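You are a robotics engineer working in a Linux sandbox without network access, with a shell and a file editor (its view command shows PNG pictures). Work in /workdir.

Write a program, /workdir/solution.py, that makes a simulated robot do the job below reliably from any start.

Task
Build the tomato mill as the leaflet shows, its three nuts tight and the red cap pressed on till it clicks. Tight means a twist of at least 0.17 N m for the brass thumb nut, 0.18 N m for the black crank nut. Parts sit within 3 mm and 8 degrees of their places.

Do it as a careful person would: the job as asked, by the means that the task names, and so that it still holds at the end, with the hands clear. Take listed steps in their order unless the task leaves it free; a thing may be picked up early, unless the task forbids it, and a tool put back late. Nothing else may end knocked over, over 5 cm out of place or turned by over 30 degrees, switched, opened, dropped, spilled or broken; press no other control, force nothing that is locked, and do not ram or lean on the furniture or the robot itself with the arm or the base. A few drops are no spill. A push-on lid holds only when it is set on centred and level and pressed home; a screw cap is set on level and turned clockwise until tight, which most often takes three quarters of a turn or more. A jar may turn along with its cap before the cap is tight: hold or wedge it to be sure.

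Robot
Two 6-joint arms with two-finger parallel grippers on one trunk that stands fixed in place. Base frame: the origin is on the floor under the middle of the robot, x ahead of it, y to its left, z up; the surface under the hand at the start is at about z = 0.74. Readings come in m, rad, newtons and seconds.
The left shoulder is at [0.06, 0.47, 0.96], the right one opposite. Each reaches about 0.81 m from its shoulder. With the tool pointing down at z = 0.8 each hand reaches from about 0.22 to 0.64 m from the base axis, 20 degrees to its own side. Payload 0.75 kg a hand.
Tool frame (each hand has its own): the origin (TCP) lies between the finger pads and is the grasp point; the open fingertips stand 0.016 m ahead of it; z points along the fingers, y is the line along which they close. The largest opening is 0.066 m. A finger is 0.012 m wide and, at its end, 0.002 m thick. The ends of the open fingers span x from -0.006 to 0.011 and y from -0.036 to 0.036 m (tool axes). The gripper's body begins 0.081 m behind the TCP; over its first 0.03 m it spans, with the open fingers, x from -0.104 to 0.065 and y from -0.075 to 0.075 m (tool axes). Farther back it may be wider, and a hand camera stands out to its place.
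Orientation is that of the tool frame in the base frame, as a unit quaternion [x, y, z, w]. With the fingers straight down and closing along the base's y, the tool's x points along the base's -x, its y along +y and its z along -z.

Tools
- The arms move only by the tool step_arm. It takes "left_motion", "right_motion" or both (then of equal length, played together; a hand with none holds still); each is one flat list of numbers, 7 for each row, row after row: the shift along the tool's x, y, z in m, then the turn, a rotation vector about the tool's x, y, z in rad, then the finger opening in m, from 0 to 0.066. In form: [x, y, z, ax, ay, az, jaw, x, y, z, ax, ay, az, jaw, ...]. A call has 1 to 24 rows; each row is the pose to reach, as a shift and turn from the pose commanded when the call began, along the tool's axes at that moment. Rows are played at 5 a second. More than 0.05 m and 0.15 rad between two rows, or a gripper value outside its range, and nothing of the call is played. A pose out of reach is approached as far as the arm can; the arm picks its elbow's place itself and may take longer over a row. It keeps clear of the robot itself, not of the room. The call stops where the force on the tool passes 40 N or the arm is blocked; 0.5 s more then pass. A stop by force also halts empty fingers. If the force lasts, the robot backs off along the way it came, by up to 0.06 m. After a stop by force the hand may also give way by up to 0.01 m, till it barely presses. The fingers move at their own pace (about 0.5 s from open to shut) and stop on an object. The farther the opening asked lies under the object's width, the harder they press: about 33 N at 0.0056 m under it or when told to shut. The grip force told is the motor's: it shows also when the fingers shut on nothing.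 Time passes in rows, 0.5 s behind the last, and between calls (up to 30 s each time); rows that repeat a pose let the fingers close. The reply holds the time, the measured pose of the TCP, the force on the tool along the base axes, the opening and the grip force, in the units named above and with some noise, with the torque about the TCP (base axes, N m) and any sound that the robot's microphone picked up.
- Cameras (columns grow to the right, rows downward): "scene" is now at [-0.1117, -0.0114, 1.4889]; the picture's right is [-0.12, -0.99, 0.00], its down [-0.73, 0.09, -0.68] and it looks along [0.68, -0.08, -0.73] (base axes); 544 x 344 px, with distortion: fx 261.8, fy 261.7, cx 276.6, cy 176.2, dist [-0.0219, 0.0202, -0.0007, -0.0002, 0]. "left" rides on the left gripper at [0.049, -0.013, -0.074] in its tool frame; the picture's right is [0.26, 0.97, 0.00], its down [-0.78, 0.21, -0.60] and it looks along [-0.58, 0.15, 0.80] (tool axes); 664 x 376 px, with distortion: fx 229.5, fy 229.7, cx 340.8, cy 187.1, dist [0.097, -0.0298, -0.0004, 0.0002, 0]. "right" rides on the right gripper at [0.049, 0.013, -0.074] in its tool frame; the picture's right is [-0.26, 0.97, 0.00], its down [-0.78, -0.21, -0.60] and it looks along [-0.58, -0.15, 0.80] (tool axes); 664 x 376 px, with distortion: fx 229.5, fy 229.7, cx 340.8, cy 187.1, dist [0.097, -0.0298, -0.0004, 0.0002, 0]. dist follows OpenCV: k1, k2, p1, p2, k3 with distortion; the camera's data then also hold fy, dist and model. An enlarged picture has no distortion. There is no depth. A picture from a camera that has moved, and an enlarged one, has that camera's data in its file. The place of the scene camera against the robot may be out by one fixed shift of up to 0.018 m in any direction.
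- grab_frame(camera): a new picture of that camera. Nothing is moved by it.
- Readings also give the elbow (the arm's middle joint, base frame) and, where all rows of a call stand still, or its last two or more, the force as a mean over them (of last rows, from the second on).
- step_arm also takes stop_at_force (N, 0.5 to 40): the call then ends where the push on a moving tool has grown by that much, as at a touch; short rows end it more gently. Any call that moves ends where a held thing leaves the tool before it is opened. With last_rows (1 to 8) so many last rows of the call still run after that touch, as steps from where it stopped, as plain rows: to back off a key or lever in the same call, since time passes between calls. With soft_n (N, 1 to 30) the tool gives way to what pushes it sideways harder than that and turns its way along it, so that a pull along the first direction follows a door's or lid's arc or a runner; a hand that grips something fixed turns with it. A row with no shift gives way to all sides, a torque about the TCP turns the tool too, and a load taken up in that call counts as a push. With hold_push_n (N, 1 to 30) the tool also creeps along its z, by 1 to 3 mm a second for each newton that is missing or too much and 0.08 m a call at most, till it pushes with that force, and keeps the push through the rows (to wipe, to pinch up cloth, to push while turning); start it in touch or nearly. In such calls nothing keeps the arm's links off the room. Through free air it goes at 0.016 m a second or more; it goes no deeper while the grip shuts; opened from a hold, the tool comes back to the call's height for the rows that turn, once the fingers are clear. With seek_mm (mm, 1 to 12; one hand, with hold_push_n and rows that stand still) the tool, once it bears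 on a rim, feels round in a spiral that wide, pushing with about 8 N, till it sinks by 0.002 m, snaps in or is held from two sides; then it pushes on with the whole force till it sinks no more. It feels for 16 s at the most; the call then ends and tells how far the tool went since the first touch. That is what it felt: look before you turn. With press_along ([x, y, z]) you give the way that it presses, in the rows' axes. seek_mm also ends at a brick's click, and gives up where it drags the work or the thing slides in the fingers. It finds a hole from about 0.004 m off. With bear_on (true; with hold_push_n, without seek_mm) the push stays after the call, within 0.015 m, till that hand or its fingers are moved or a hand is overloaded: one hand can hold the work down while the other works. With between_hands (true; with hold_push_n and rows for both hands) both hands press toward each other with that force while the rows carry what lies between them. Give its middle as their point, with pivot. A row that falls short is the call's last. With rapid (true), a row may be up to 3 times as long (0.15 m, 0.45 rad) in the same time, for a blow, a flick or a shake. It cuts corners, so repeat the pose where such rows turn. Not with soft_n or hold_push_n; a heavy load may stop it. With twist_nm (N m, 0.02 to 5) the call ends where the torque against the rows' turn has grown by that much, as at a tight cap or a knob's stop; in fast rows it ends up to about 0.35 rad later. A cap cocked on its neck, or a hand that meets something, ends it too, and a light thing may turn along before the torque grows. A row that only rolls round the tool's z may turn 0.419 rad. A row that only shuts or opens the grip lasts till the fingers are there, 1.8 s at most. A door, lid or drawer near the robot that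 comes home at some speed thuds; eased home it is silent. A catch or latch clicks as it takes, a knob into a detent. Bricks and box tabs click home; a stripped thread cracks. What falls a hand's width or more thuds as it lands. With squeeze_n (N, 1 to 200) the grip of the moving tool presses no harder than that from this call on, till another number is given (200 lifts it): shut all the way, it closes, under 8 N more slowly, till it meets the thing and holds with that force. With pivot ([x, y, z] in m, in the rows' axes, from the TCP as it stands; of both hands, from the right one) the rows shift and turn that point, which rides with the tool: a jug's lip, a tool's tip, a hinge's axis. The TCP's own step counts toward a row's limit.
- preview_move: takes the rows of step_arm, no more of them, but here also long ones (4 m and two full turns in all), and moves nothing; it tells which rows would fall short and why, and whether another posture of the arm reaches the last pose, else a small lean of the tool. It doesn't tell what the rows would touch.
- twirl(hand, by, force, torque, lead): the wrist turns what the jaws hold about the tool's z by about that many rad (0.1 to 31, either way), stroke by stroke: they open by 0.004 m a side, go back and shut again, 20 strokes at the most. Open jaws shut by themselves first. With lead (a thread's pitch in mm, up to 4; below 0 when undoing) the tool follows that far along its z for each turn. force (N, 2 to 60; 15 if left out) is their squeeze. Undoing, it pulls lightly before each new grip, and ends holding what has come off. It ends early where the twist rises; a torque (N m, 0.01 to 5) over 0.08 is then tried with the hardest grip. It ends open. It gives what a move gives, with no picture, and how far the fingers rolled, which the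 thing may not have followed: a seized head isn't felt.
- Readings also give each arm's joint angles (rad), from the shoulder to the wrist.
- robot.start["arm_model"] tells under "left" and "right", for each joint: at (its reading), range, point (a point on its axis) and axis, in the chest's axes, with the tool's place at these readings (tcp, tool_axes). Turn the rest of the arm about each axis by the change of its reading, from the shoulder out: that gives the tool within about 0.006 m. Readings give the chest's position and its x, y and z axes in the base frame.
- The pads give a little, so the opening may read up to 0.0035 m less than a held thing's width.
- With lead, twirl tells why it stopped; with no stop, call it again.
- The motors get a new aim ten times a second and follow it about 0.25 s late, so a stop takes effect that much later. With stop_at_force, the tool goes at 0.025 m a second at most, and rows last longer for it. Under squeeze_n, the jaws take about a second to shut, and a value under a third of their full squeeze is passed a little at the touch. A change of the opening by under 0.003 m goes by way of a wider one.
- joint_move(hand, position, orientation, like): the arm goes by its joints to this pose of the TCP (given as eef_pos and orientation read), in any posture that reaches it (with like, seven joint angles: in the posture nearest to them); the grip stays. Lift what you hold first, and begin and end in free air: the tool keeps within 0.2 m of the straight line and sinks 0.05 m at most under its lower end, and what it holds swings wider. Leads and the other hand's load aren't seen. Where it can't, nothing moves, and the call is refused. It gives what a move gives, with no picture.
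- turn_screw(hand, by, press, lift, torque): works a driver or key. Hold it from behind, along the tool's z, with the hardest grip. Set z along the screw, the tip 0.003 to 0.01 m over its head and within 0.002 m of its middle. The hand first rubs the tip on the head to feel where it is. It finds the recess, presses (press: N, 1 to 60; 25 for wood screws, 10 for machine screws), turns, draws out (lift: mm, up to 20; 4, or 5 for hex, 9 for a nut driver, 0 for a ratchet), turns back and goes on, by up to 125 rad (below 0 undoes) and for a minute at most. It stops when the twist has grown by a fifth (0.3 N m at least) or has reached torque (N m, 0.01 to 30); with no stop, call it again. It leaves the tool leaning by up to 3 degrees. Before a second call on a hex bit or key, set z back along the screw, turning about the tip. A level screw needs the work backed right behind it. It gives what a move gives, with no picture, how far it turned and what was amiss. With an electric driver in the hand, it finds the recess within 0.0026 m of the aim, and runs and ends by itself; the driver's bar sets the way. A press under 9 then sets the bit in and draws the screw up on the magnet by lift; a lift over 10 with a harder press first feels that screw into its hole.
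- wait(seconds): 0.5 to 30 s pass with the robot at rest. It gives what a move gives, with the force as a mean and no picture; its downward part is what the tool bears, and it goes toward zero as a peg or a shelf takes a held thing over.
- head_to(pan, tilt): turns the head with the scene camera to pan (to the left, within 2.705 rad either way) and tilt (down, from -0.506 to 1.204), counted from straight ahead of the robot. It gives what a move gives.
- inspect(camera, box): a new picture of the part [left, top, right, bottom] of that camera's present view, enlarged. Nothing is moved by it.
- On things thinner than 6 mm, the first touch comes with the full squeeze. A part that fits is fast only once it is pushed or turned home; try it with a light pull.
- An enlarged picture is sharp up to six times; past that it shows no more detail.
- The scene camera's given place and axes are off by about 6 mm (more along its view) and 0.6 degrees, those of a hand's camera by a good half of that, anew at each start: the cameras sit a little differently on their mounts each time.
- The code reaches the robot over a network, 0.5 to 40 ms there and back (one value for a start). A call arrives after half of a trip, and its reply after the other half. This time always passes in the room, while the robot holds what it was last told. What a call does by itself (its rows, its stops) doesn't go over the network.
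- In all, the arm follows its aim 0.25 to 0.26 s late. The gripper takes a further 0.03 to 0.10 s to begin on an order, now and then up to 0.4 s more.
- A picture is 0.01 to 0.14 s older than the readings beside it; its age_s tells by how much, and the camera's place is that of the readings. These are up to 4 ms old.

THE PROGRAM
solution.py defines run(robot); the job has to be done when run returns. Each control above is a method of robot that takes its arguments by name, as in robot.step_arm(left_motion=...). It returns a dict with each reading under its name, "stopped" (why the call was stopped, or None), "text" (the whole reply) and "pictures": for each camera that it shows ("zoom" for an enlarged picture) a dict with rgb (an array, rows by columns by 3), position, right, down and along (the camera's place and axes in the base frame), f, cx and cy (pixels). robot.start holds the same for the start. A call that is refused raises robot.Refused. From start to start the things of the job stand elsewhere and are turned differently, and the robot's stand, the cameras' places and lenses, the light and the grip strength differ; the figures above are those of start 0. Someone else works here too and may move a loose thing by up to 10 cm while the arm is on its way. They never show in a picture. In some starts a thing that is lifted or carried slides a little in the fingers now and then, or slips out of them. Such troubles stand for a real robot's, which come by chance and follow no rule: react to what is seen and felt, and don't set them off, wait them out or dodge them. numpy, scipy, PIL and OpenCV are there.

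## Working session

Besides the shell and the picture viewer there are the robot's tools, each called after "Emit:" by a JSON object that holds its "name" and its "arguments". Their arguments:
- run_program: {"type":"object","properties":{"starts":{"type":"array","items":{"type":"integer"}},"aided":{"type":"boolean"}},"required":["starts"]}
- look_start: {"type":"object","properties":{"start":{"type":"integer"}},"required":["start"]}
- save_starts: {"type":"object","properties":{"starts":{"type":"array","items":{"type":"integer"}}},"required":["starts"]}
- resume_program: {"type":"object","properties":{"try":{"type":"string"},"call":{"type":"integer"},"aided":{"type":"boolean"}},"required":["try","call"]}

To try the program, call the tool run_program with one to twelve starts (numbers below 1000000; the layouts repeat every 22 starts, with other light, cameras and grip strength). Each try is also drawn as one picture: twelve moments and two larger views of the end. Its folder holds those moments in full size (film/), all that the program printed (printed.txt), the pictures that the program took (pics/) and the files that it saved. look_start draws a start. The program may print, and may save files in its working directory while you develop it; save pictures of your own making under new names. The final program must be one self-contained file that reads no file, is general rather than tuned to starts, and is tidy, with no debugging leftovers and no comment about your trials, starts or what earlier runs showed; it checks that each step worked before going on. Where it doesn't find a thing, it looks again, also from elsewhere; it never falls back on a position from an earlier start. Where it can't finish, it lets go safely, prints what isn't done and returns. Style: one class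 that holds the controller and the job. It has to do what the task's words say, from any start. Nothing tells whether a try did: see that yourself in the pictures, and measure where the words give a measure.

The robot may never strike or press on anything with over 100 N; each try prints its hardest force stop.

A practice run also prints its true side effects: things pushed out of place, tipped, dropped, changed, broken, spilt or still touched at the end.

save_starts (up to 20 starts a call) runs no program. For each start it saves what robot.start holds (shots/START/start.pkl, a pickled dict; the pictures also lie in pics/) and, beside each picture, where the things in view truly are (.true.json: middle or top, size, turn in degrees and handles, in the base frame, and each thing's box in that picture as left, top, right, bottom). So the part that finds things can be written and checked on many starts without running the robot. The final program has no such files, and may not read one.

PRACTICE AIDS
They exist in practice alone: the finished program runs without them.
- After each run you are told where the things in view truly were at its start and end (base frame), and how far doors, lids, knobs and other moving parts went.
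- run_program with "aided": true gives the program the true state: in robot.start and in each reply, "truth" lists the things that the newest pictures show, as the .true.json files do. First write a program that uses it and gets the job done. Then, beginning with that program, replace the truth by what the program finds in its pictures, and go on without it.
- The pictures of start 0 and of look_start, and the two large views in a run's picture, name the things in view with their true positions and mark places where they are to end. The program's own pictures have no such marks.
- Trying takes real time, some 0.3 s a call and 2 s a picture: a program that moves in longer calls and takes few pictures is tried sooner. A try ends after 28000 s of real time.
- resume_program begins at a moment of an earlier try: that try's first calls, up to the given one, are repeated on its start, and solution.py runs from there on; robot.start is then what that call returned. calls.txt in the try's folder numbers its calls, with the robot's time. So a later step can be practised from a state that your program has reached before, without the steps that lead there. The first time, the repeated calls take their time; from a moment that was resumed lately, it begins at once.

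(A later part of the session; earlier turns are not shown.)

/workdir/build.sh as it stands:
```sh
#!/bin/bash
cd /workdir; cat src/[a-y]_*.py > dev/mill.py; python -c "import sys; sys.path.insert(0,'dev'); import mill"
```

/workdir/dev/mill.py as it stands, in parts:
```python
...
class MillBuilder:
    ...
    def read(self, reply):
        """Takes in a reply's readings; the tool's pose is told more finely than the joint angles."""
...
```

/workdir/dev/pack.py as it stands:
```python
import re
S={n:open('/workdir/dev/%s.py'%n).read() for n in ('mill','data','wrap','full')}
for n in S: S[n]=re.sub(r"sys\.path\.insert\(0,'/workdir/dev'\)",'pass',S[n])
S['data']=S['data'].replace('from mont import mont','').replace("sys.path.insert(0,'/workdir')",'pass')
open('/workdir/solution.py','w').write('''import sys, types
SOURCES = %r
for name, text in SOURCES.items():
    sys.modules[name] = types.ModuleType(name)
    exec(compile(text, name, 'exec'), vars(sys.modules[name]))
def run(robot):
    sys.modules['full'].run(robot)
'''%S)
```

```bash
cd /workdir; head -30 runs/036_start60/log.txt | cut -c1-260; cat src/h_look.py
```

```text
   0    0.0 survey
   2    3.5   sync [  8.  -1.   4. -17.   7.   7.]
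   4    7.6   sync [  4.  -1.   2. -18.   7.   1.]
  61   88.0   sync [ 0. -9. 13. -2. -2. -1.]
  68  100.1 regain rotor
  71  100.1   examine rotor
  75  115.4     EXAMINED rotor ['0.34/340 a0.14', '0.48/184 a0.32'] None
  75  115.4   -> False
  78  122.4   examine rotor
  84  133.7     EXAMINED rotor ['0.85/274 a0.62', '0.31/175 a0.16'] [0. 0. 1.]
  84  133.7     see l rotor 0.84/274 
  84  133.7   -> True
  84  133.7 slide_out bridge
  88  141.8   see l bridge*0 1.00/173 1.9 -2.4 1.3 -0.3 -0.2 -0
  90  144.6   see l stand 0.94/99 -0.8 0.5 0.7 -0.1 0 0.2; bridge 1.00/173 
  92  146.0   see l bridge 1.00/176 1 -0 0.9 0 -0.1 -0
  92  146.0   settle 1 [ 0.6 -0.5  0.6 -0.2 -0.1  0.1]
  94  149.3   settle 1 [-0.6  0.1 -0.3  0.1  0.  -0.2]
 101  158.8   examine bridge
 105  164.6     EXAMINED bridge ['0.58/239 a0.32'] None
 105  164.6   -> False
 105  164.6   TROUBLE Trouble the bridge is not where it was slid to
 105  164.6 back_off left
 108  167.7 back_off right
 108  167.7 regain bridge
 113  171.9   examine bridge
 117  179.1     EXAMINED bridge ['0.60/230 a0.33'] None
 117  179.1   -> False
 120  183.1   examine bridge
 124  188.3     EXAMINED bridge ['0.60/236 a0.30'] None
    # ------------------------------------------------------------ looking

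    def middle(self, part):
        return middle_of(part.kind, part.pose)

    def screens_for(self, picture, part):
        """The picture's screens and the parts that may stand between its camera and this part."""
        eye, found = picture.eye[:3, 3], list(picture.screens)
        for other in self.parts.values():
            if other is not part and other.pose is not None and gap_to_line(
                    self.middle(other), eye, self.middle(part)) < girth(part.kind) + girth(other.kind):
                found.append((other.shape, other.pose))
        return found

    def observe(self, picture, part, slips=(0,)):
        """Measures a part in a picture and refines the estimate; None if too little of it can show.

        slips: covariances, from the likeliest on, of what may have happened to the part unseen."""
        pivot = self.middle(part)
        H = self.sensitivity(picture, pivot, part)
        bodies, screens = [(part.shape, part.pose)], self.screens_for(picture, part)
        prior, enough = H @ self.covariance @ H.T + SHAPE_DOUBT, 14
        if np.trace(prior[:3, :3]) > (2.5 * MM) ** 2 or len(slips) > 1:
            enough = np.clip(0.25 * len(outline(picture, bodies, margin=-2000)[0]), 10, 60)
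        if len(outline(picture, bodies, screens)[0]) < enough:
            return None
        prior += depth_doubt(part.kind, pivot - picture.eye[:3, 3])
        priors = [prior + H[:, part.slot] @ (slip + np.zeros((6, 6))) @ H[:, part.slot].T for slip in slips]
        fits = [match(picture, bodies, pivot, prior, screens) for prior in priors]
        likely = [i for i, found in enumerate(fits) if surprise(found, priors[i]) < 30]
        i = max(likely, key=lambda i: merit(fits[i], priors[i]) - (0.03 if part.hand else 0.12) * i, default=None)
        if i is None or fits[i].share < LEAST_SHARE:
            return False
        self.covariance[part.slot, part.slot] += slips[i]
        self.absorb(H, priors[i], fits[i])
        return True

    def observe_all(self, picture):
        """Measures all parts that no hand holds; gives the outcome by their names."""
        return {part.name: self.observe(picture, part)
                for part in sorted(self.lying(), key=lambda part: -KINDS[part.kind].radius)}

    def face_tabs(self, pictures):
        """Looks all round the hopper, whose funnel fits at any turn, for its tabs; gives the turn that it notes."""
        hopper, turns = self.parts['hopper'], np.arange(-52, 53) * 0.03
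        views = [(picture, self.screens_for(self.placed(picture), hopper) + [(FUNNEL, hopper.pose)])
                 for picture in pictures]
        scores = np.sum([[agreement(picture, [(TABS, hopper.pose @ spin(a))], screens, 60) for a in turns]
                         for picture, screens in views], axis=0)
        turn = turns[scores.argmax()] * (scores.max() > 1.3 * max(scores[len(turns) // 2], 0) + 0.25)
        hopper.pose = hopper.pose @ spin(turn)
        if hopper.hand:
            hopper.in_hand = hopper.in_hand @ spin(turn)
        return turn

    def groups(self):
        """The parts of the mill that may slide as one, and those that may turn as one, with their doubts."""
        groups = (self.built(), MILL_SLIP), (self.built('rotor'), CRANK_TURN), (self.built(*CRANKED), CRANK_TURN)
        return [(parts, doubt) for parts, doubt in groups if parts]

    def move_group(self, parts, move, doubt):
        """Notes a common move of parts, about the first one's origin, and the doubt about it."""
        origin, G = parts[0].pose[:3, 3], np.zeros((len(self.covariance), 6))
        for part in parts:
            part.pose = nudged(part.pose, move, origin)
            G[part.slot] = lever(origin, part.pose[:3, 3])
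        self.covariance += G @ doubt @ G.T

    def jostle(self):
        """Allows for the little that a touch may have moved the mill and turned its crank."""
        for parts, doubt in self.groups():
            self.move_group(parts, np.zeros(6), doubt / 50)

    def track(self, picture, parts, doubt):
        """Lets a group of parts follow a larger move, if a picture shows that they have made one."""
        bodies, names = [(part.shape, part.pose) for part in parts], [part.name for part in parts]
        screens = picture.screens + [(part.shape, part.pose) for part in self.parts.values()
                                     if part.name not in names and part.pose is not None and (part.hand or part.mounted)]
        seen = outline(picture, bodies, screens)[0]
        if len(seen) < 80:
            return
        pivot = seen.mean(axis=0)
        H = self.sensitivity(picture, pivot, parts[0])
        A, prior = H[:, parts[0].slot], H @ self.covariance @ H.T + 4 * SHAPE_DOUBT
        still, wide = merit(match(picture, bodies, pivot, prior, screens, 1), prior), prior + A @ doubt @ A.T
        if still < 0.72:
            moved = match(picture, bodies, pivot, wide, screens)
            if merit(moved, wide) > max(still + 0.08, LEAST_SHARE):
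                self.move_group(parts, doubt @ A.T @ np.linalg.solve(wide, moved.move), doubt / 10)

    def observe_mill(self, picture):
        """Measures the parts of the mill; gives the outcome by their names. Only the head sees the mill whole."""
        for parts, doubt in self.groups():
            if picture.camera == 'scene' or doubt is CRANK_TURN:
                self.track(picture, parts, doubt)
        return {part.name: self.observe(picture, part) for part in self.built()}

    def head_view(self):
        return self.snap('scene', apply(self.parts['stand'].pose, 0.1 * Z), 0.125)

    def lock_on(self, picture):
        """Matches all parts as one, for a camera whose place is known only roughly."""
        pivot = on_plane(picture, picture.centre, TABLE)
        H = self.sensitivity(picture, pivot)
        prior, bodies = H @ self.covariance @ H.T + HEAD_DOUBT, [(part.shape, part.pose) for part in self.lying()]
        eye, fits = picture.eye, []
        for roll in (-0.09, -0.045, 0, 0.045, 0.09):
            turn = np.r_[0, 0, 0, roll * eye[:3, 2]]
            for score, by in slide(picture, [(shape, nudged(T, turn, pivot)) for shape, T in bodies], 90,
                                   picture.screens, 2):
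                fits.append((score, turn + np.r_[eye[:3, :2] @ by * norm(pivot - eye[:3, 3]) / picture.f, 0, 0, 0]))
        fits = [fit([picture], bodies, pivot, prior, picture.screens, (20, 12, 8, 6, 4, 3), start)
                for _, start in sorted(fits, key=lambda pair: -pair[0])[:5]]
        found = max(fits, key=lambda found: found.share * found.count ** 0.3, default=None)
        if found and found.share > 0.3:
            blunt = np.linalg.inv(np.linalg.inv(found.information) + spread(3, 3, 3, 0.7, 0.7, 0.7))
            self.absorb(H, prior, found._replace(information=blunt))
            return True
        return False

    def find_mount(self, hand, pictures):
        """Measures where a hand's camera sits against its fingers."""
        mount, shape = camera_mount(hand), fingers(self.arms[hand].opening)
        for picture in pictures:
            picture.eye = mount
        prior, pivot, axes = spread(3, 3, 3, 0.3, 0.3, 0.3), mount[:3, 3], mount[:3, :3]
        starts = [(score, np.r_[axes @ np.r_[by * (0.08 + depth) / picture.f, depth], 0, 0, 0])
                  for picture, depth in product(pictures, np.arange(-6, 7) * 0.003)
                  for score, by in slide(picture, [(shape, shift(depth * axes[:, 2]))], 45, count=1)]
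        fits = [fit(pictures, [(shape, np.eye(4))], pivot, prior, (), (12, 8, 6, 4, 3, 2), start)
                for _, start in sorted(starts, key=lambda pair: -pair[0])[:18:2]]
        best = max(fits, key=lambda found: found.share)
        if best.share < 0.85:
            raise Trouble('the %s camera does not make out its fingers' % hand)
        self.arms[hand].mount = inv(nudged(np.eye(4), best.move, pivot)) @ mount

    def tie(self, part, support, doubt):
        """Lets a part share the errors of the part that it sits on."""
        A = lever(support.pose[:3, 3], part.pose[:3, 3])
        self.covariance[part.slot] = A @ self.covariance[support.slot]
        self.covariance[:, part.slot] = self.covariance[:, support.slot] @ A.T
        self.covariance[part.slot, part.slot] += doubt

    def follow_stand(self, last):
        """Lets what is mounted go along with the stand, which has moved from the pose last."""
        stand = self.parts['stand']
        for part in self.built():
            if part is not stand:
                part.pose = stand.pose @ inv(last) @ part.pose
                self.tie(part, stand, SEAT_DOUBT)

    def lay(self, part, T, doubt):
        """Notes that a part lies on the table at about the pose T, give or take doubt (mm)."""
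        rest = rest_of(part.kind, T)
        axis = 0 if abs(rest[2, 2]) > 0.99 else 2
        part.pose = pose(rot_z(heading(T[:3, axis]) - heading(rest[:3, axis])), [*T[:2, 3], TABLE]) @ rest
        self.forget(part.slot, spread(doubt, doubt, 0.2, 0.1, 0.1, min(doubt, 4) if KINDS[part.kind].turn or axis else 0.1))

    def sorted_out(self, picture):
        """The picture sorted by colour, with the furniture and the known parts struck out."""
        picture.screens += [(part.shape, part.pose) for part in self.lying()] + [(self.furniture[-1], np.eye(4))]
        sort_colours(picture)
        return picture

    def scan_table(self):
        """Enlarged head pictures that cover the table."""
        return [self.sorted_out(self.snap('scene', np.array([0.41, y, TABLE]), 0.22)) for y in (0.36, 0.0, -0.38)]

    def find_furniture(self):
        picture = self.snap('scene')
        sort_colours(picture)
        self.furniture, self.table = [DECK, leaflet_block(picture)], table_top(picture)

    def adopt(self, part, find):
        """Takes a find into the estimate."""
        self.lay(part, find.pose, 30)
        H = self.sensitivity(find.picture, self.middle(part), part)
        self.absorb(H, H @ self.covariance @ H.T + SHAPE_DOUBT,
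                    Fit(np.zeros(6), np.linalg.inv(spread(3, 3, 3, 2, 2, 2)), 1, 1))

    def discover(self, part, pictures, ways):
        """Searches colour-sorted pictures for a part that lies in one of the given ways."""
        find = spot(pictures, part.kind, ways)
        if find.score < LEAST_SCORE:
            return False
        self.adopt(part, find)
        for picture in pictures:
            picture.unexplained &= ~covered(picture, [(part.shape, part.pose)])
        return True

    def examine(self, part):
        """Looks at a part on the table from close by; tells whether it is there, and notes how it lies."""
        hand = min(SIDE, key=lambda hand: norm(self.middle(part) - shoulder(hand)))
        self.park(OTHER[hand])
        self.post_camera(hand, part, self.middle(part), 0.7)
        picture = self.close_up(hand, part, 0.025)
        picture.screens = self.screens_for(picture, part)
        find, part.pose = recognise(picture, part.kind, part.pose), None
        if find:
            self.adopt(part, find)
            if part.kind == 'hopper':
                self.face_tabs([picture, self.close_up('scene', part)])
            self.observe(picture, part)
        return find is not None

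    def survey(self):
        """Finds the parts with the head, then learns both arms' errors by looking at them from all over."""
        for hand in SIDE:
            self.follow(hand, [self.arms[hand].q, PARKED])
        self.read(self.robot.head_to(pan=0.0, tilt=0.87))
        self.find_furniture()
        tiles = self.scan_table()
        for part in sorted(self.parts.values(), key=lambda part: -KINDS[part.kind].radius):
            self.discover(part, tiles, [np.eye(4)])
        pictures = []
        for hand, arm in self.arms.items():
            seen = []
            for place, *angles in SURVEY:
                self.follow(hand, [arm.q, self.joints(hand, pointing(hand, place * np.array([1, SIDE[hand], 1]), *angles))])
                seen.append(self.snap(hand))
            self.follow(hand, [arm.q, PARKED])
            self.find_mount(hand, seen)
            locked = 0
            for picture in (seen[i] for i in (6, 3, 4, 5, 2, 1, 0)):
                locked += locked < 3 and self.lock_on(self.placed(picture))
                if locked:
                    self.observe_all(picture)
            pictures += seen
            self.loosen(hand)
        if self.parts['hopper'].pose is not None:
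            self.face_tabs(pictures + tiles)
        # A second pass, from the first one's result, is free of its errors of linearisation.
        for arm in self.arms.values():
            self.forget(arm.slot, np.diag(np.diag(ARM_DOUBT) * np.r_[[0.1] * 6, [1] * 18]))
        self.forget(self.head.slot, HEAD_DOUBT / 10)
        for part in self.lying():
            self.lay(part, part.pose, 3)
        outcomes = [self.observe_all(self.placed(picture)) for picture in pictures + tiles]
        for part in self.lying():
            seen = [outcome[part.name] for outcome in outcomes]
            if seen.count(True) <= seen.count(False):
                part.pose = None
        self.find_furniture()

    def close_up(self, hand, part, margin=0.012):
        return self.snap(hand, self.middle(part), girth(part.kind) + margin)

    def look_at(self, hand, part, margin=0.012):
        """Measures a part in an enlarged picture of a hand's camera."""
        return self.observe(self.close_up(hand, part, margin), part)

    def search_views(self):
        """Pictures to search in: those of the head, then those of each hand from all over the table."""
        for hand in SIDE:
            self.park(hand)
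        yield self.scan_table()
        for hand in SIDE:
            for place, *angles in SURVEY[1:]:
                self.travel(hand, pointing(hand, place * np.array([1, SIDE[hand], 1]), *angles))
                yield [self.sorted_out(self.snap(hand))]
            self.park(hand)

    def regain(self, part):
        """Finds a part again, anywhere on the table; one that is not there may still be on the mill."""
        last, mounted = part.pose, part.mounted
        part.pose, part.mounted = None, False
        try:
            found = any(self.discover(part, pictures, rests(part.kind)) and self.examine(part)
                        for pictures in self.search_views())
        finally:
            if part.pose is None and mounted:
                part.pose, part.mounted = last, True
        if not found and not mounted:
            raise Hopeless('the %s is nowhere to be seen' % part.name)
        if part.kind == 'stand' and last is not None:
            part.pose = max(part.pose @ spins(np.pi), key=lambda T: T[:3, 0] @ last[:3, 0])
            self.follow_stand(last)
        elif part.mounted:
            self.tie(part, self.parts[SEATS[part.name].support], LOOSE_DOUBT)
```

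```bash
cd /workdir; ./build.sh; ls runs | grep -E '^(028|031|036)_start[0-9]+$' | grep -v 028_start34 | OMP_NUM_THREADS=1 timeout 500 xargs -P2 -I{} sh -c 'timeout 120 python dev/smoke.py {} 2>&1 | tail -2 | cut -c1-200'
```

```text
028_start23 1 [] 630 971 s cpu 16 moves 4 drags 2 stand [ 0.37 -0.04] 124 inland 0.103
028_start22 0 [] 699 1013 s cpu 20 moves 4 drags 2 stand [ 0.38 -0.03] 122 inland 0.106
028_start27 5 [] 608 938 s cpu 12 moves 3 drags 3 stand [ 0.38 -0.03] 81 inland 0.131
028_start28 6 [] 604 930 s cpu 14 moves 3 drags 3 stand [ 0.36 -0.05] 145 inland 0.100
028_start38 16 [] 630 945 s cpu 17 moves 3 drags 2 stand [0.32 0.05] -133 inland 0.063
031_start19 part missing
031_start17 17 [] 598 944 s cpu 14 moves 3 drags 2 stand [ 0.38 -0.04] 91 inland 0.138
031_start24 2 [] 612 959 s cpu 13 moves 4 drags 2 stand [ 0.38 -0.05] 86 inland 0.133
031_start25 3 [] 598 921 s cpu 12 moves 3 drags 2 stand [ 0.37 -0.03] 134 inland 0.089
031_start26 4 [] 585 915 s cpu 13 moves 2 drags 2 stand [ 0.37 -0.04] 98 inland 0.127
031_start29 7 [] 593 915 s cpu 15 moves 3 drags 3 stand [ 0.37 -0.04] 147 inland 0.114
031_start31 part missing
031_start30 8 [] 646 972 s cpu 14 moves 3 drags 4 stand [ 0.38 -0.04] 132 inland 0.099
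031_start32 10 [] 561 863 s cpu 13 moves 2 drags 2 stand [ 0.36 -0.05] 152 inland 0.087
031_start33 11 [] 611 932 s cpu 13 moves 3 drags 3 stand [ 0.34 -0.06] 164 inland 0.070
031_start36 part missing
031_start35 13 [] 595 903 s cpu 11 moves 1 drags 4 stand [ 0.33 -0.01] 46 inland 0.052
036_start20 20 [] 591 908 s cpu 16 moves 3 drags 2 stand [ 0.34 -0.07] 145 inland 0.089
036_start21 21 [] 636 979 s cpu 15 moves 4 drags 4 stand [0.37 0.03] -77 inland 0.154
036_start40 18 [] 558 875 s cpu 10 moves 1 drags 2 stand [ 0.37 -0.04] 89 inland 0.152
036_start37 15 [] 617 958 s cpu 11 moves 2 drags 4 stand [ 0.37 -0.04] 75 inland 0.110
036_start45 1 [] 603 955 s cpu 17 moves 4 drags 2 stand [ 0.38 -0.04] 107 inland 0.124
036_start44 0 [] 656 997 s cpu 21 moves 4 drags 3 stand [ 0.36 -0.06] 100 inland 0.106
036_start49 5 [] 610 939 s cpu 12 moves 3 drags 3 stand [ 0.38 -0.03] 84 inland 0.133
036_start50 6 [] 649 987 s cpu 16 moves 4 drags 3 stand [ 0.38 -0.03] 138 inland 0.126
036_start54 10 [] 564 874 s cpu 14 moves 2 drags 2 stand [ 0.36 -0.05] 152 inland 0.088
036_start57 13 [] 595 900 s cpu 12 moves 1 drags 4 stand [ 0.33 -0.01] 46 inland 0.051
036_start60 part missing
036_start56 12 [] 580 919 s cpu 20 moves 3 drags 2 stand [ 0.37 -0.04] 99 inland 0.143
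```

```bash
cd /workdir; rm -rf /tmp/src_bak11; cp -r src /tmp/src_bak11; python dev/pack.py; wc solution.py; python -c "import ast;ast.parse(open('solution.py').read())"; timeout 200 python dev/smoke.py 036_start50 x 2>&1 | tail -8 | cut -c1-200; df -h /workdir | tail -1
```

```text
     7  17157 147545 solution.py
first brass nut [-0.    0.   -1.    0.75] [0.   0.   1.   0.74] 14.161123422
cap [-0.    0.   -1.    0.75] [0.   0.   1.   0.74] 10.026456221999998
black nut [-0.    0.   -1.    0.75] [0.   0.   1.   0.74] 9.556646242
grip [-1.    0.    0.    0.75] [0.   0.   1.   0.74] 1.6456521759999987
crank no topple
rotor [-0.86  0.38 -0.34  0.78] [0.   0.   1.   0.74] 0.8748971119999993
/dev/vda        252G   12G   70G  15% /
```

Emit:
{"name": "run_program", "arguments": {"starts": [78,82,86,72,81,67,75,80,85,66,69,74]}}

```text
start 78: the program ran to its end; ended at 1515 s after 1072 calls; force stops 0; side effects: none; picture: runs/037_start78/film.png
truly, at the start (base frame, m): tomato mill stand middle [0.418, -0.058, 0.819], turned -84.0 degrees; sauce bowl middle [0.281, 0.147, 0.766], turned 175.0 degrees; mill hopper middle [0.38, -0.505, 0.773], turned -14.0 degrees; sieve disc middle [0.369, 0.3, 0.75], turned 88.0 degrees; mill rotor middle [0.488, 0.248, 0.786], turned -171.0 degrees; mill bridge middle [0.239, -0.054, 0.745], turned -97.0 degrees; mill crank middle [0.478, -0.264, 0.767], turned -170.0 degrees; wooden grip middle [0.579, -0.21, 0.758], turned 156.0 degrees; brass thumb nut middle [0.275, 0.309, 0.746], turned 119.0 degrees; brass thumb nut middle [0.538, -0.092, 0.746], turned 76.0 degrees; black crank nut middle [0.301, -0.145, 0.747], turned -113.0 degrees; red grip cap middle [0.491, -0.321, 0.747], turned -158.0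 degrees; tomato mill leaflet middle [0.75, -0.042, 0.873], turned -85.0 degrees
truly, at the end (base frame, m): tomato mill stand middle [0.382, -0.044, 0.819], turned -85.0 degrees; sauce bowl middle [0.382, -0.046, 0.78], turned 113.0 degrees; mill hopper middle [0.382, -0.044, 0.845], turned 95.0 degrees; sieve disc middle [0.382, -0.045, 0.825], turned -18.0 degrees; mill rotor middle [0.382, -0.044, 0.865], turned -176.0 degrees; mill bridge middle [0.382, -0.044, 0.883], turned -85.0 degrees; mill crank middle [0.38, -0.013, 0.917], turned 94.0 degrees; wooden grip middle [0.378, 0.017, 0.916], turned -175.0 degrees; brass thumb nut middle [0.374, 0.05, 0.894], turned -139.0 degrees; brass thumb nut middle [0.39, -0.138, 0.894], turned -66.0 degrees; black crank nut middle [0.382, -0.042, 0.907], turned -24.0 degrees; red grip cap middle [0.377, 0.018, 0.942], turned -62.0 degrees
undone []

start 82: the program ran to its end; ended at 1486 s after 1081 calls; force stops 0; side effects: none; picture: runs/037_start82/film.png
truly, at the start (base frame, m): tomato mill stand middle [0.392, 0.029, 0.819], turned -88.0 degrees; sauce bowl middle [0.284, 0.292, 0.766], turned 91.0 degrees; mill hopper middle [0.302, -0.27, 0.773], turned -86.0 degrees; sieve disc middle [0.49, 0.418, 0.75], turned 92.0 degrees; mill rotor middle [0.488, 0.26, 0.786], turned -59.0 degrees; mill bridge middle [0.239, 0.102, 0.745], turned -100.0 degrees; mill crank middle [0.475, -0.398, 0.767], turned -100.0 degrees; wooden grip middle [0.5, -0.119, 0.758], turned -24.0 degrees; brass thumb nut middle [0.344, 0.385, 0.746], turned -74.0 degrees; brass thumb nut middle [0.586, 0.102, 0.746], turned 120.0 degrees; black crank nut middle [0.558, -0.046, 0.747], turned -135.0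 degrees; red grip cap middle [0.43, -0.205, 0.747], turned 107.0 degrees; tomato mill leaflet middle [0.726, 0.024, 0.873], turned -91.0 degrees
truly, at the end (base frame, m): tomato mill stand middle [0.313, 0.044, 0.819], turned -133.0 degrees; sauce bowl middle [0.313, 0.043, 0.78], turned -32.0 degrees; mill hopper middle [0.313, 0.044, 0.845], turned -132.0 degrees; sieve disc middle [0.314, 0.045, 0.825], turned 41.0 degrees; mill rotor middle [0.313, 0.045, 0.865], turned -45.0 degrees; mill bridge middle [0.313, 0.045, 0.883], turned -133.0 degrees; mill crank middle [0.292, 0.022, 0.918], turned -133.0 degrees; wooden grip middle [0.272, 0.001, 0.916], turned 3.0 degrees; brass thumb nut middle [0.376, 0.113, 0.894], turned 22.0 degrees; brass thumb nut middle [0.249, -0.025, 0.894], turned 134.0 degrees; black crank nut middle [0.312, 0.044, 0.907], turned 169.0 degrees; red grip cap middle [0.271, 0.0, 0.942], turned 136.0 degrees
Trouble: the right arm was stopped: stopped in row 1 (right hand): the held thing left the tool; the commanded pose is now the measured one
Trouble: the right arm was stopped: stopped in row 9 (right hand): the held thing left the tool; the commanded pose is now the measured one
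undone []

start 86: the program ran to its end; ended at 1471 s after 1062 calls; force stops 0; side effects: none; picture: runs/037_start86/film.png
truly, at the start (base frame, m): tomato mill stand middle [0.424, -0.191, 0.819], turned 5.0 degrees; sauce bowl middle [0.369, 0.032, 0.766], turned -96.0 degrees; mill hopper middle [0.306, -0.521, 0.773], turned -6.0 degrees; sieve disc middle [0.464, 0.335, 0.75], turned -174.0 degrees; mill rotor middle [0.533, -0.014, 0.786], turned 118.0 degrees; mill bridge middle [0.242, 0.048, 0.745], turned 88.0 degrees; mill crank middle [0.382, -0.345, 0.767], turned 133.0 degrees; wooden grip middle [0.344, 0.291, 0.758], turned -143.0 degrees; brass thumb nut middle [0.27, 0.252, 0.746], turned -84.0 degrees; brass thumb nut middle [0.416, -0.068, 0.746], turned 145.0 degrees; black crank nut middle [0.511, -0.382, 0.747], turned 47.0 degrees; red grip cap middle [0.558, -0.432, 0.747], turned -55.0 degrees; tomato mill leaflet middle [0.747, -0.153, 0.873], turned -90.0 degrees
truly, at the end (base frame, m): tomato mill stand middle [0.343, -0.057, 0.819], turned -26.0 degrees; sauce bowl middle [0.343, -0.057, 0.78], turned -76.0 degrees; mill hopper middle [0.344, -0.056, 0.845], turned -26.0 degrees; sieve disc middle [0.345, -0.057, 0.825], turned -150.0 degrees; mill rotor middle [0.344, -0.057, 0.865], turned 158.0 degrees; mill bridge middle [0.344, -0.057, 0.883], turned -26.0 degrees; mill crank middle [0.316, -0.045, 0.918], turned 158.0 degrees; wooden grip middle [0.289, -0.034, 0.916], turned -80.0 degrees; brass thumb nut middle [0.259, -0.015, 0.894], turned 23.0 degrees; brass thumb nut middle [0.428, -0.098, 0.894], turned -97.0 degrees; black crank nut middle [0.343, -0.056, 0.907], turned 159.0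 degrees; red grip cap middle [0.288, -0.033, 0.942], turned 4.0 degrees
undone []

start 72: the program ran to its end; ended at 1702 s after 1252 calls; force stops 0; side effects: none; picture: runs/037_start72/film.png
truly, at the start (base frame, m): tomato mill stand middle [0.531, -0.205, 0.819], turned -10.0 degrees; sauce bowl middle [0.389, 0.027, 0.766], turned -121.0 degrees; mill hopper middle [0.309, -0.441, 0.773], turned 120.0 degrees; sieve disc middle [0.561, 0.267, 0.75], turned 164.0 degrees; mill rotor middle [0.558, 0.056, 0.786], turned -119.0 degrees; mill bridge middle [0.253, -0.093, 0.745], turned -99.0 degrees; mill crank middle [0.608, -0.461, 0.767], turned -50.0 degrees; wooden grip middle [0.354, -0.134, 0.758], turned 93.0 degrees; brass thumb nut middle [0.346, 0.187, 0.746], turned 58.0 degrees; brass thumb nut middle [0.343, -0.258, 0.746], turned 45.0 degrees; black crank nut middle [0.526, -0.593, 0.747], turned -32.0 degrees; red grip cap middle [0.541, -0.032, 0.747], turned -177.0 degrees
truly, at the end (base frame, m): tomato mill stand middle [0.404, -0.074, 0.819], turned -42.0 degrees; sauce bowl middle [0.406, -0.074, 0.78], turned -94.0 degrees; mill hopper middle [0.404, -0.073, 0.845], turned -42.0 degrees; sieve disc middle [0.404, -0.074, 0.825], turned 142.0 degrees; mill rotor middle [0.404, -0.073, 0.865], turned -137.0 degrees; mill bridge middle [0.404, -0.073, 0.883], turned -42.0 degrees; mill crank middle [0.382, -0.053, 0.918], turned 137.0 degrees; wooden grip middle [0.36, -0.033, 0.916], turned 44.0 degrees; brass thumb nut middle [0.335, -0.01, 0.894], turned -179.0 degrees; brass thumb nut middle [0.474, -0.137, 0.894], turned -166.0 degrees; black crank nut middle [0.403, -0.072, 0.907], turned -55.0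 degrees; red grip cap middle [0.36, -0.032, 0.942], turned -121.0 degrees
undone []

start 81: the program ran to its end; ended at 1490 s after 1119 calls; force stops 0; side effects: none; picture: runs/037_start81/film.png
truly, at the start (base frame, m): tomato mill stand middle [0.468, -0.165, 0.819], turned -106.0 degrees; sauce bowl middle [0.299, 0.111, 0.766], turned -158.0 degrees; mill hopper middle [0.409, -0.469, 0.773], turned 2.0 degrees; sieve disc middle [0.47, 0.124, 0.75], turned -102.0 degrees; mill rotor middle [0.629, -0.127, 0.786], turned 113.0 degrees; mill bridge middle [0.331, -0.09, 0.745], turned 100.0 degrees; mill crank middle [0.61, -0.363, 0.767], turned -95.0 degrees; wooden grip middle [0.635, -0.239, 0.758], turned 49.0 degrees; brass thumb nut middle [0.485, 0.213, 0.746], turned -69.0 degrees; brass thumb nut middle [0.314, -0.273, 0.746], turned 122.0 degrees; black crank nut middle [0.391, -0.609, 0.747], turned -27.0 degrees; red grip cap middle [0.577, 0.066, 0.747], turned -108.0 degrees
truly, at the end (base frame, m): tomato mill stand middle [0.381, -0.053, 0.819], turned -92.0 degrees; sauce bowl middle [0.381, -0.052, 0.78], turned 175.0 degrees; mill hopper middle [0.382, -0.052, 0.845], turned 88.0 degrees; sieve disc middle [0.381, -0.052, 0.825], turned -102.0 degrees; mill rotor middle [0.382, -0.052, 0.865], turned 174.0 degrees; mill bridge middle [0.382, -0.052, 0.883], turned 88.0 degrees; mill crank middle [0.383, -0.023, 0.918], turned 87.0 degrees; wooden grip middle [0.384, 0.007, 0.917], turned 66.0 degrees; brass thumb nut middle [0.384, 0.041, 0.894], turned 30.0 degrees; brass thumb nut middle [0.378, -0.147, 0.894], turned -151.0 degrees; black crank nut middle [0.381, -0.051, 0.907], turned 61.0 degrees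; red grip cap middle [0.384, 0.007, 0.943], turned -121.0 degrees
Trouble: the bowl is not where it was
undone []

start 67: the program ran to its end; ended at 1522 s after 1109 calls; force stops 0; side effects: none; picture: runs/037_start67/film.png
truly, at the start (base frame, m): tomato mill stand middle [0.461, -0.147, 0.819], turned -75.0 degrees; sauce bowl middle [0.4, 0.127, 0.766], turned 108.0 degrees; mill hopper middle [0.357, -0.406, 0.773], turned 8.0 degrees; sieve disc middle [0.478, 0.294, 0.75], turned 44.0 degrees; mill rotor middle [0.55, 0.116, 0.786], turned -97.0 degrees; mill bridge middle [0.306, -0.146, 0.745], turned -85.0 degrees; mill crank middle [0.561, -0.345, 0.767], turned 82.0 degrees; wooden grip middle [0.645, 0.017, 0.758], turned -61.0 degrees; brass thumb nut middle [0.654, 0.227, 0.746], turned 144.0 degrees; brass thumb nut middle [0.627, -0.136, 0.746], turned -52.0 degrees; black crank nut middle [0.639, -0.513, 0.747], turned 94.0 degrees; red grip cap middle [0.627, -0.463, 0.747], turned -169.0 degrees
truly, at the end (base frame, m): tomato mill stand middle [0.372, -0.042, 0.819], turned -57.0 degrees; sauce bowl middle [0.372, -0.044, 0.78], turned 136.0 degrees; mill hopper middle [0.373, -0.042, 0.845], turned 123.0 degrees; sieve disc middle [0.372, -0.043, 0.825], turned -14.0 degrees; mill rotor middle [0.372, -0.042, 0.865], turned -153.0 degrees; mill bridge middle [0.372, -0.042, 0.883], turned -57.0 degrees; mill crank middle [0.356, -0.017, 0.917], turned 121.0 degrees; wooden grip middle [0.34, 0.008, 0.916], turned -148.0 degrees; brass thumb nut middle [0.32, 0.036, 0.894], turned -86.0 degrees; brass thumb nut middle [0.423, -0.121, 0.894], turned 166.0 degrees; black crank nut middle [0.371, -0.041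, 0.907], turned 75.0 degrees; red grip cap middle [0.34, 0.009, 0.942], turned -97.0 degrees
undone []

start 75: the program ran to its end; ended at 1516 s after 1084 calls; force stops 0; side effects: none; picture: runs/037_start75/film.png
truly, at the start (base frame, m): tomato mill stand middle [0.453, 0.063, 0.819], turned 96.0 degrees; sauce bowl middle [0.34, 0.316, 0.766], turned -63.0 degrees; mill hopper middle [0.4, -0.243, 0.773], turned 66.0 degrees; sieve disc middle [0.496, 0.312, 0.75], turned -93.0 degrees; mill rotor middle [0.62, -0.009, 0.786], turned 31.0 degrees; mill bridge middle [0.353, 0.025, 0.745], turned -90.0 degrees; mill crank middle [0.694, -0.181, 0.767], turned -146.0 degrees; wooden grip middle [0.597, 0.278, 0.758], turned -99.0 degrees; brass thumb nut middle [0.277, 0.514, 0.746], turned -75.0 degrees; brass thumb nut middle [0.307, -0.023, 0.746], turned 56.0 degrees; black crank nut middle [0.604, -0.33, 0.747], turned -71.0 degrees
truly, at the end (base frame, m): tomato mill stand middle [0.358, -0.017, 0.819], turned 139.0 degrees; sauce bowl middle [0.359, -0.018, 0.78], turned -64.0 degrees; mill hopper middle [0.358, -0.016, 0.845], turned 139.0 degrees; sieve disc middle [0.358, -0.017, 0.825], turned -143.0 degrees; mill rotor middle [0.358, -0.017, 0.865], turned -46.0 degrees; mill bridge middle [0.358, -0.017, 0.883], turned 139.0 degrees; mill crank middle [0.336, 0.003, 0.918], turned 137.0 degrees; wooden grip middle [0.314, 0.023, 0.916], turned -136.0 degrees; brass thumb nut middle [0.287, 0.044, 0.894], turned -41.0 degrees; brass thumb nut middle [0.428, -0.079, 0.894], turned -150.0 degrees; black crank nut middle [0.357, -0.016, 0.907], turned -97.0 degrees; red grip cap middle [0.314, 0.024, 0.942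], turned 14.0 degrees
undone []

start 80: the program ran to its end; ended at 1555 s after 1148 calls; force stops 0; side effects: none; picture: runs/037_start80/film.png
truly, at the start (base frame, m): tomato mill stand middle [0.457, 0.055, 0.819], turned -90.0 degrees; sauce bowl middle [0.338, 0.314, 0.766], turned 162.0 degrees; mill hopper middle [0.433, -0.281, 0.773], turned 142.0 degrees; sieve disc middle [0.455, 0.486, 0.75], turned 177.0 degrees; mill rotor middle [0.5, 0.259, 0.786], turned -175.0 degrees; mill bridge middle [0.339, -0.035, 0.745], turned -80.0 degrees; mill crank middle [0.631, -0.072, 0.767], turned 23.0 degrees; wooden grip middle [0.583, 0.068, 0.758], turned -99.0 degrees; brass thumb nut middle [0.615, 0.274, 0.746], turned 69.0 degrees; brass thumb nut middle [0.643, -0.282, 0.746], turned -66.0 degrees; black crank nut middle [0.607, -0.143, 0.747], turned 92.0 degrees; red grip cap middle [0.427, -0.126, 0.747], turned -102.0 degrees
truly, at the end (base frame, m): tomato mill stand middle [0.359, -0.02, 0.819], turned -97.0 degrees; sauce bowl middle [0.359, -0.019, 0.78], turned 101.0 degrees; mill hopper middle [0.359, -0.019, 0.845], turned -97.0 degrees; sieve disc middle [0.359, -0.02, 0.825], turned 81.0 degrees; mill rotor middle [0.359, -0.019, 0.865], turned 77.0 degrees; mill bridge middle [0.36, -0.019, 0.883], turned -97.0 degrees; mill crank middle [0.364, 0.01, 0.917], turned 80.0 degrees; wooden grip middle [0.369, 0.04, 0.916], turned -113.0 degrees; brass thumb nut middle [0.37, 0.073, 0.894], turned 171.0 degrees; brass thumb nut middle [0.348, -0.114, 0.894], turned 124.0 degrees; black crank nut middle [0.36, -0.018, 0.907], turned 80.0 degrees; red grip cap middle [0.37, 0.04, 0.942], turned -141.0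 degrees
undone []

start 85: the program ran to its end; ended at 1574 s after 1103 calls; force stops 0; side effects: none; picture: runs/037_start85/film.png
truly, at the start (base frame, m): tomato mill stand middle [0.445, -0.094, 0.819], turned -88.0 degrees; sauce bowl middle [0.341, 0.169, 0.766], turned -120.0 degrees; mill hopper middle [0.398, -0.465, 0.773], turned 100.0 degrees; sieve disc middle [0.567, 0.356, 0.75], turned -134.0 degrees; mill rotor middle [0.582, 0.213, 0.786], turned -171.0 degrees; mill bridge middle [0.299, -0.141, 0.745], turned -96.0 degrees; mill crank middle [0.603, 0.052, 0.767], turned 157.0 degrees; wooden grip middle [0.34, 0.017, 0.758], turned 13.0 degrees; brass thumb nut middle [0.609, -0.038, 0.746], turned 135.0 degrees; brass thumb nut middle [0.576, -0.234, 0.746], turned 73.0 degrees; black crank nut middle [0.556, -0.45, 0.747], turned -178.0 degrees; red grip cap middle [0.495, -0.276, 0.747], turned 18.0 degrees
truly, at the end (base frame, m): tomato mill stand middle [0.355, -0.062, 0.819], turned -47.0 degrees; sauce bowl middle [0.355, -0.062, 0.78], turned -101.0 degrees; mill hopper middle [0.355, -0.061, 0.845], turned -47.0 degrees; sieve disc middle [0.355, -0.062, 0.825], turned 120.0 degrees; mill rotor middle [0.354, -0.061, 0.865], turned 131.0 degrees; mill bridge middle [0.354, -0.061, 0.883], turned -46.0 degrees; mill crank middle [0.334, -0.039, 0.917], turned 131.0 degrees; wooden grip middle [0.314, -0.017, 0.916], turned 15.0 degrees; brass thumb nut middle [0.419, -0.13, 0.894], turned -179.0 degrees; brass thumb nut middle [0.29, 0.006, 0.894], turned -148.0 degrees; black crank nut middle [0.353, -0.06, 0.907], turned -180.0 degrees; red grip cap middle [0.314, -0.016, 0.942], turned 70.0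 degrees
undone []

start 66: the program ran to its end; ended at 1580 s after 1143 calls; force stops 0; side effects: none; picture: runs/037_start66/film.png
truly, at the start (base frame, m): tomato mill stand middle [0.459, -0.091, 0.819], turned -96.0 degrees; sauce bowl middle [0.392, 0.136, 0.766], turned -88.0 degrees; mill hopper middle [0.367, -0.386, 0.773], turned -83.0 degrees; sieve disc middle [0.417, 0.336, 0.75], turned 123.0 degrees; mill rotor middle [0.618, 0.056, 0.786], turned -159.0 degrees; mill bridge middle [0.332, -0.085, 0.745], turned -96.0 degrees; mill crank middle [0.628, -0.112, 0.767], turned -90.0 degrees; wooden grip middle [0.267, -0.139, 0.758], turned -94.0 degrees; brass thumb nut middle [0.287, 0.172, 0.746], turned 144.0 degrees; brass thumb nut middle [0.612, -0.241, 0.746], turned -87.0 degrees; black crank nut middle [0.619, -0.397, 0.747], turned 97.0 degrees; red grip cap middle [0.532, -0.341, 0.747], turned 61.0 degrees
truly, at the end (base frame, m): tomato mill stand middle [0.347, -0.05, 0.819], turned -79.0 degrees; sauce bowl middle [0.347, -0.051, 0.78], turned -146.0 degrees; mill hopper middle [0.348, -0.05, 0.845], turned 101.0 degrees; sieve disc middle [0.347, -0.051, 0.825], turned 176.0 degrees; mill rotor middle [0.347, -0.049, 0.865], turned -175.0 degrees; mill bridge middle [0.347, -0.049, 0.883], turned -79.0 degrees; mill crank middle [0.342, -0.019, 0.917], turned 98.0 degrees; wooden grip middle [0.338, 0.011, 0.916], turned -124.0 degrees; brass thumb nut middle [0.33, 0.042, 0.894], turned -141.0 degrees; brass thumb nut middle [0.365, -0.142, 0.894], turned 63.0 degrees; black crank nut middle [0.347, -0.048, 0.907], turned 167.0 degrees; red grip cap middle [0.338, 0.012, 0.942], turned 81.0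 degrees
Trouble: the second brass nut is not where it was
undone []

start 69: the program ran to its end; ended at 1510 s after 1083 calls; force stops 0; side effects: none; picture: runs/037_start69/film.png
truly, at the start (base frame, m): tomato mill stand middle [0.446, -0.003, 0.819], turned -95.0 degrees; sauce bowl middle [0.333, 0.289, 0.766], turned -167.0 degrees; mill hopper middle [0.354, -0.349, 0.773], turned -99.0 degrees; sieve disc middle [0.594, 0.34, 0.75], turned -62.0 degrees; mill rotor middle [0.592, 0.202, 0.786], turned -168.0 degrees; mill bridge middle [0.308, -0.04, 0.745], turned -101.0 degrees; mill crank middle [0.582, -0.213, 0.767], turned -90.0 degrees; wooden grip middle [0.585, 0.075, 0.758], turned -79.0 degrees; brass thumb nut middle [0.423, 0.462, 0.746], turned -4.0 degrees; brass thumb nut middle [0.392, -0.167, 0.746], turned 11.0 degrees; black crank nut middle [0.559, -0.001, 0.747], turned -34.0 degrees; red grip cap middle [0.527, -0.309, 0.747], turned 80.0 degrees
truly, at the end (base frame, m): tomato mill stand middle [0.363, -0.045, 0.819], turned -43.0 degrees; sauce bowl middle [0.363, -0.045, 0.78], turned -152.0 degrees; mill hopper middle [0.363, -0.044, 0.845], turned 137.0 degrees; sieve disc middle [0.364, -0.045, 0.825], turned 24.0 degrees; mill rotor middle [0.363, -0.045, 0.865], turned 133.0 degrees; mill bridge middle [0.363, -0.045, 0.883], turned -43.0 degrees; mill crank middle [0.341, -0.024, 0.918], turned 136.0 degrees; wooden grip middle [0.319, -0.004, 0.916], turned -106.0 degrees; brass thumb nut middle [0.294, 0.019, 0.894], turned 60.0 degrees; brass thumb nut middle [0.432, -0.109, 0.894], turned 149.0 degrees; black crank nut middle [0.362, -0.044, 0.907], turned -58.0 degrees; red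 grip cap middle [0.319, -0.004, 0.942], turned -167.0 degrees
undone []

start 74: the program ran to its end; ended at 1596 s after 1174 calls; force stops 0; side effects: none; picture: runs/037_start74/film.png
truly, at the start (base frame, m): tomato mill stand middle [0.539, 0.039, 0.819], turned 131.0 degrees; sauce bowl middle [0.301, 0.413, 0.766], turned 18.0 degrees; mill hopper middle [0.352, -0.19, 0.773], turned -4.0 degrees; sieve disc middle [0.475, 0.477, 0.75], turned 53.0 degrees; mill rotor middle [0.405, 0.273, 0.786], turned 81.0 degrees; mill bridge middle [0.283, 0.113, 0.745], turned -76.0 degrees; mill crank middle [0.352, -0.331, 0.767], turned 56.0 degrees; wooden grip middle [0.514, 0.332, 0.758], turned -87.0 degrees; brass thumb nut middle [0.625, 0.377, 0.746], turned -69.0 degrees; brass thumb nut middle [0.327, -0.031, 0.746], turned 173.0 degrees; black crank nut middle [0.427, -0.379, 0.747], turned -19.0 degrees; red grip cap middle [0.45, 0.192, 0.747], turned 22.0 degrees
truly, at the end (base frame, m): tomato mill stand middle [0.379, -0.038, 0.819], turned 127.0 degrees; sauce bowl middle [0.38, -0.04, 0.78], turned -77.0 degrees; mill hopper middle [0.38, -0.039, 0.845], turned -53.0 degrees; sieve disc middle [0.38, -0.04, 0.825], turned -91.0 degrees; mill rotor middle [0.38, -0.039, 0.865], turned 125.0 degrees; mill bridge middle [0.379, -0.04, 0.883], turned -53.0 degrees; mill crank middle [0.362, -0.015, 0.918], turned 126.0 degrees; wooden grip middle [0.344, 0.009, 0.916], turned -124.0 degrees; brass thumb nut middle [0.323, 0.037, 0.894], turned 18.0 degrees; brass thumb nut middle [0.436, -0.114, 0.894], turned -43.0 degrees; black crank nut middle [0.379, -0.038, 0.907], turned -82.0 degrees; red grip cap middle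 [0.344, 0.009, 0.942], turned -13.0 degrees
Trouble: the left arm was stopped: stopped in row 8 (left hand): the held thing left the tool; the commanded pose is now the measured one
undone []
```

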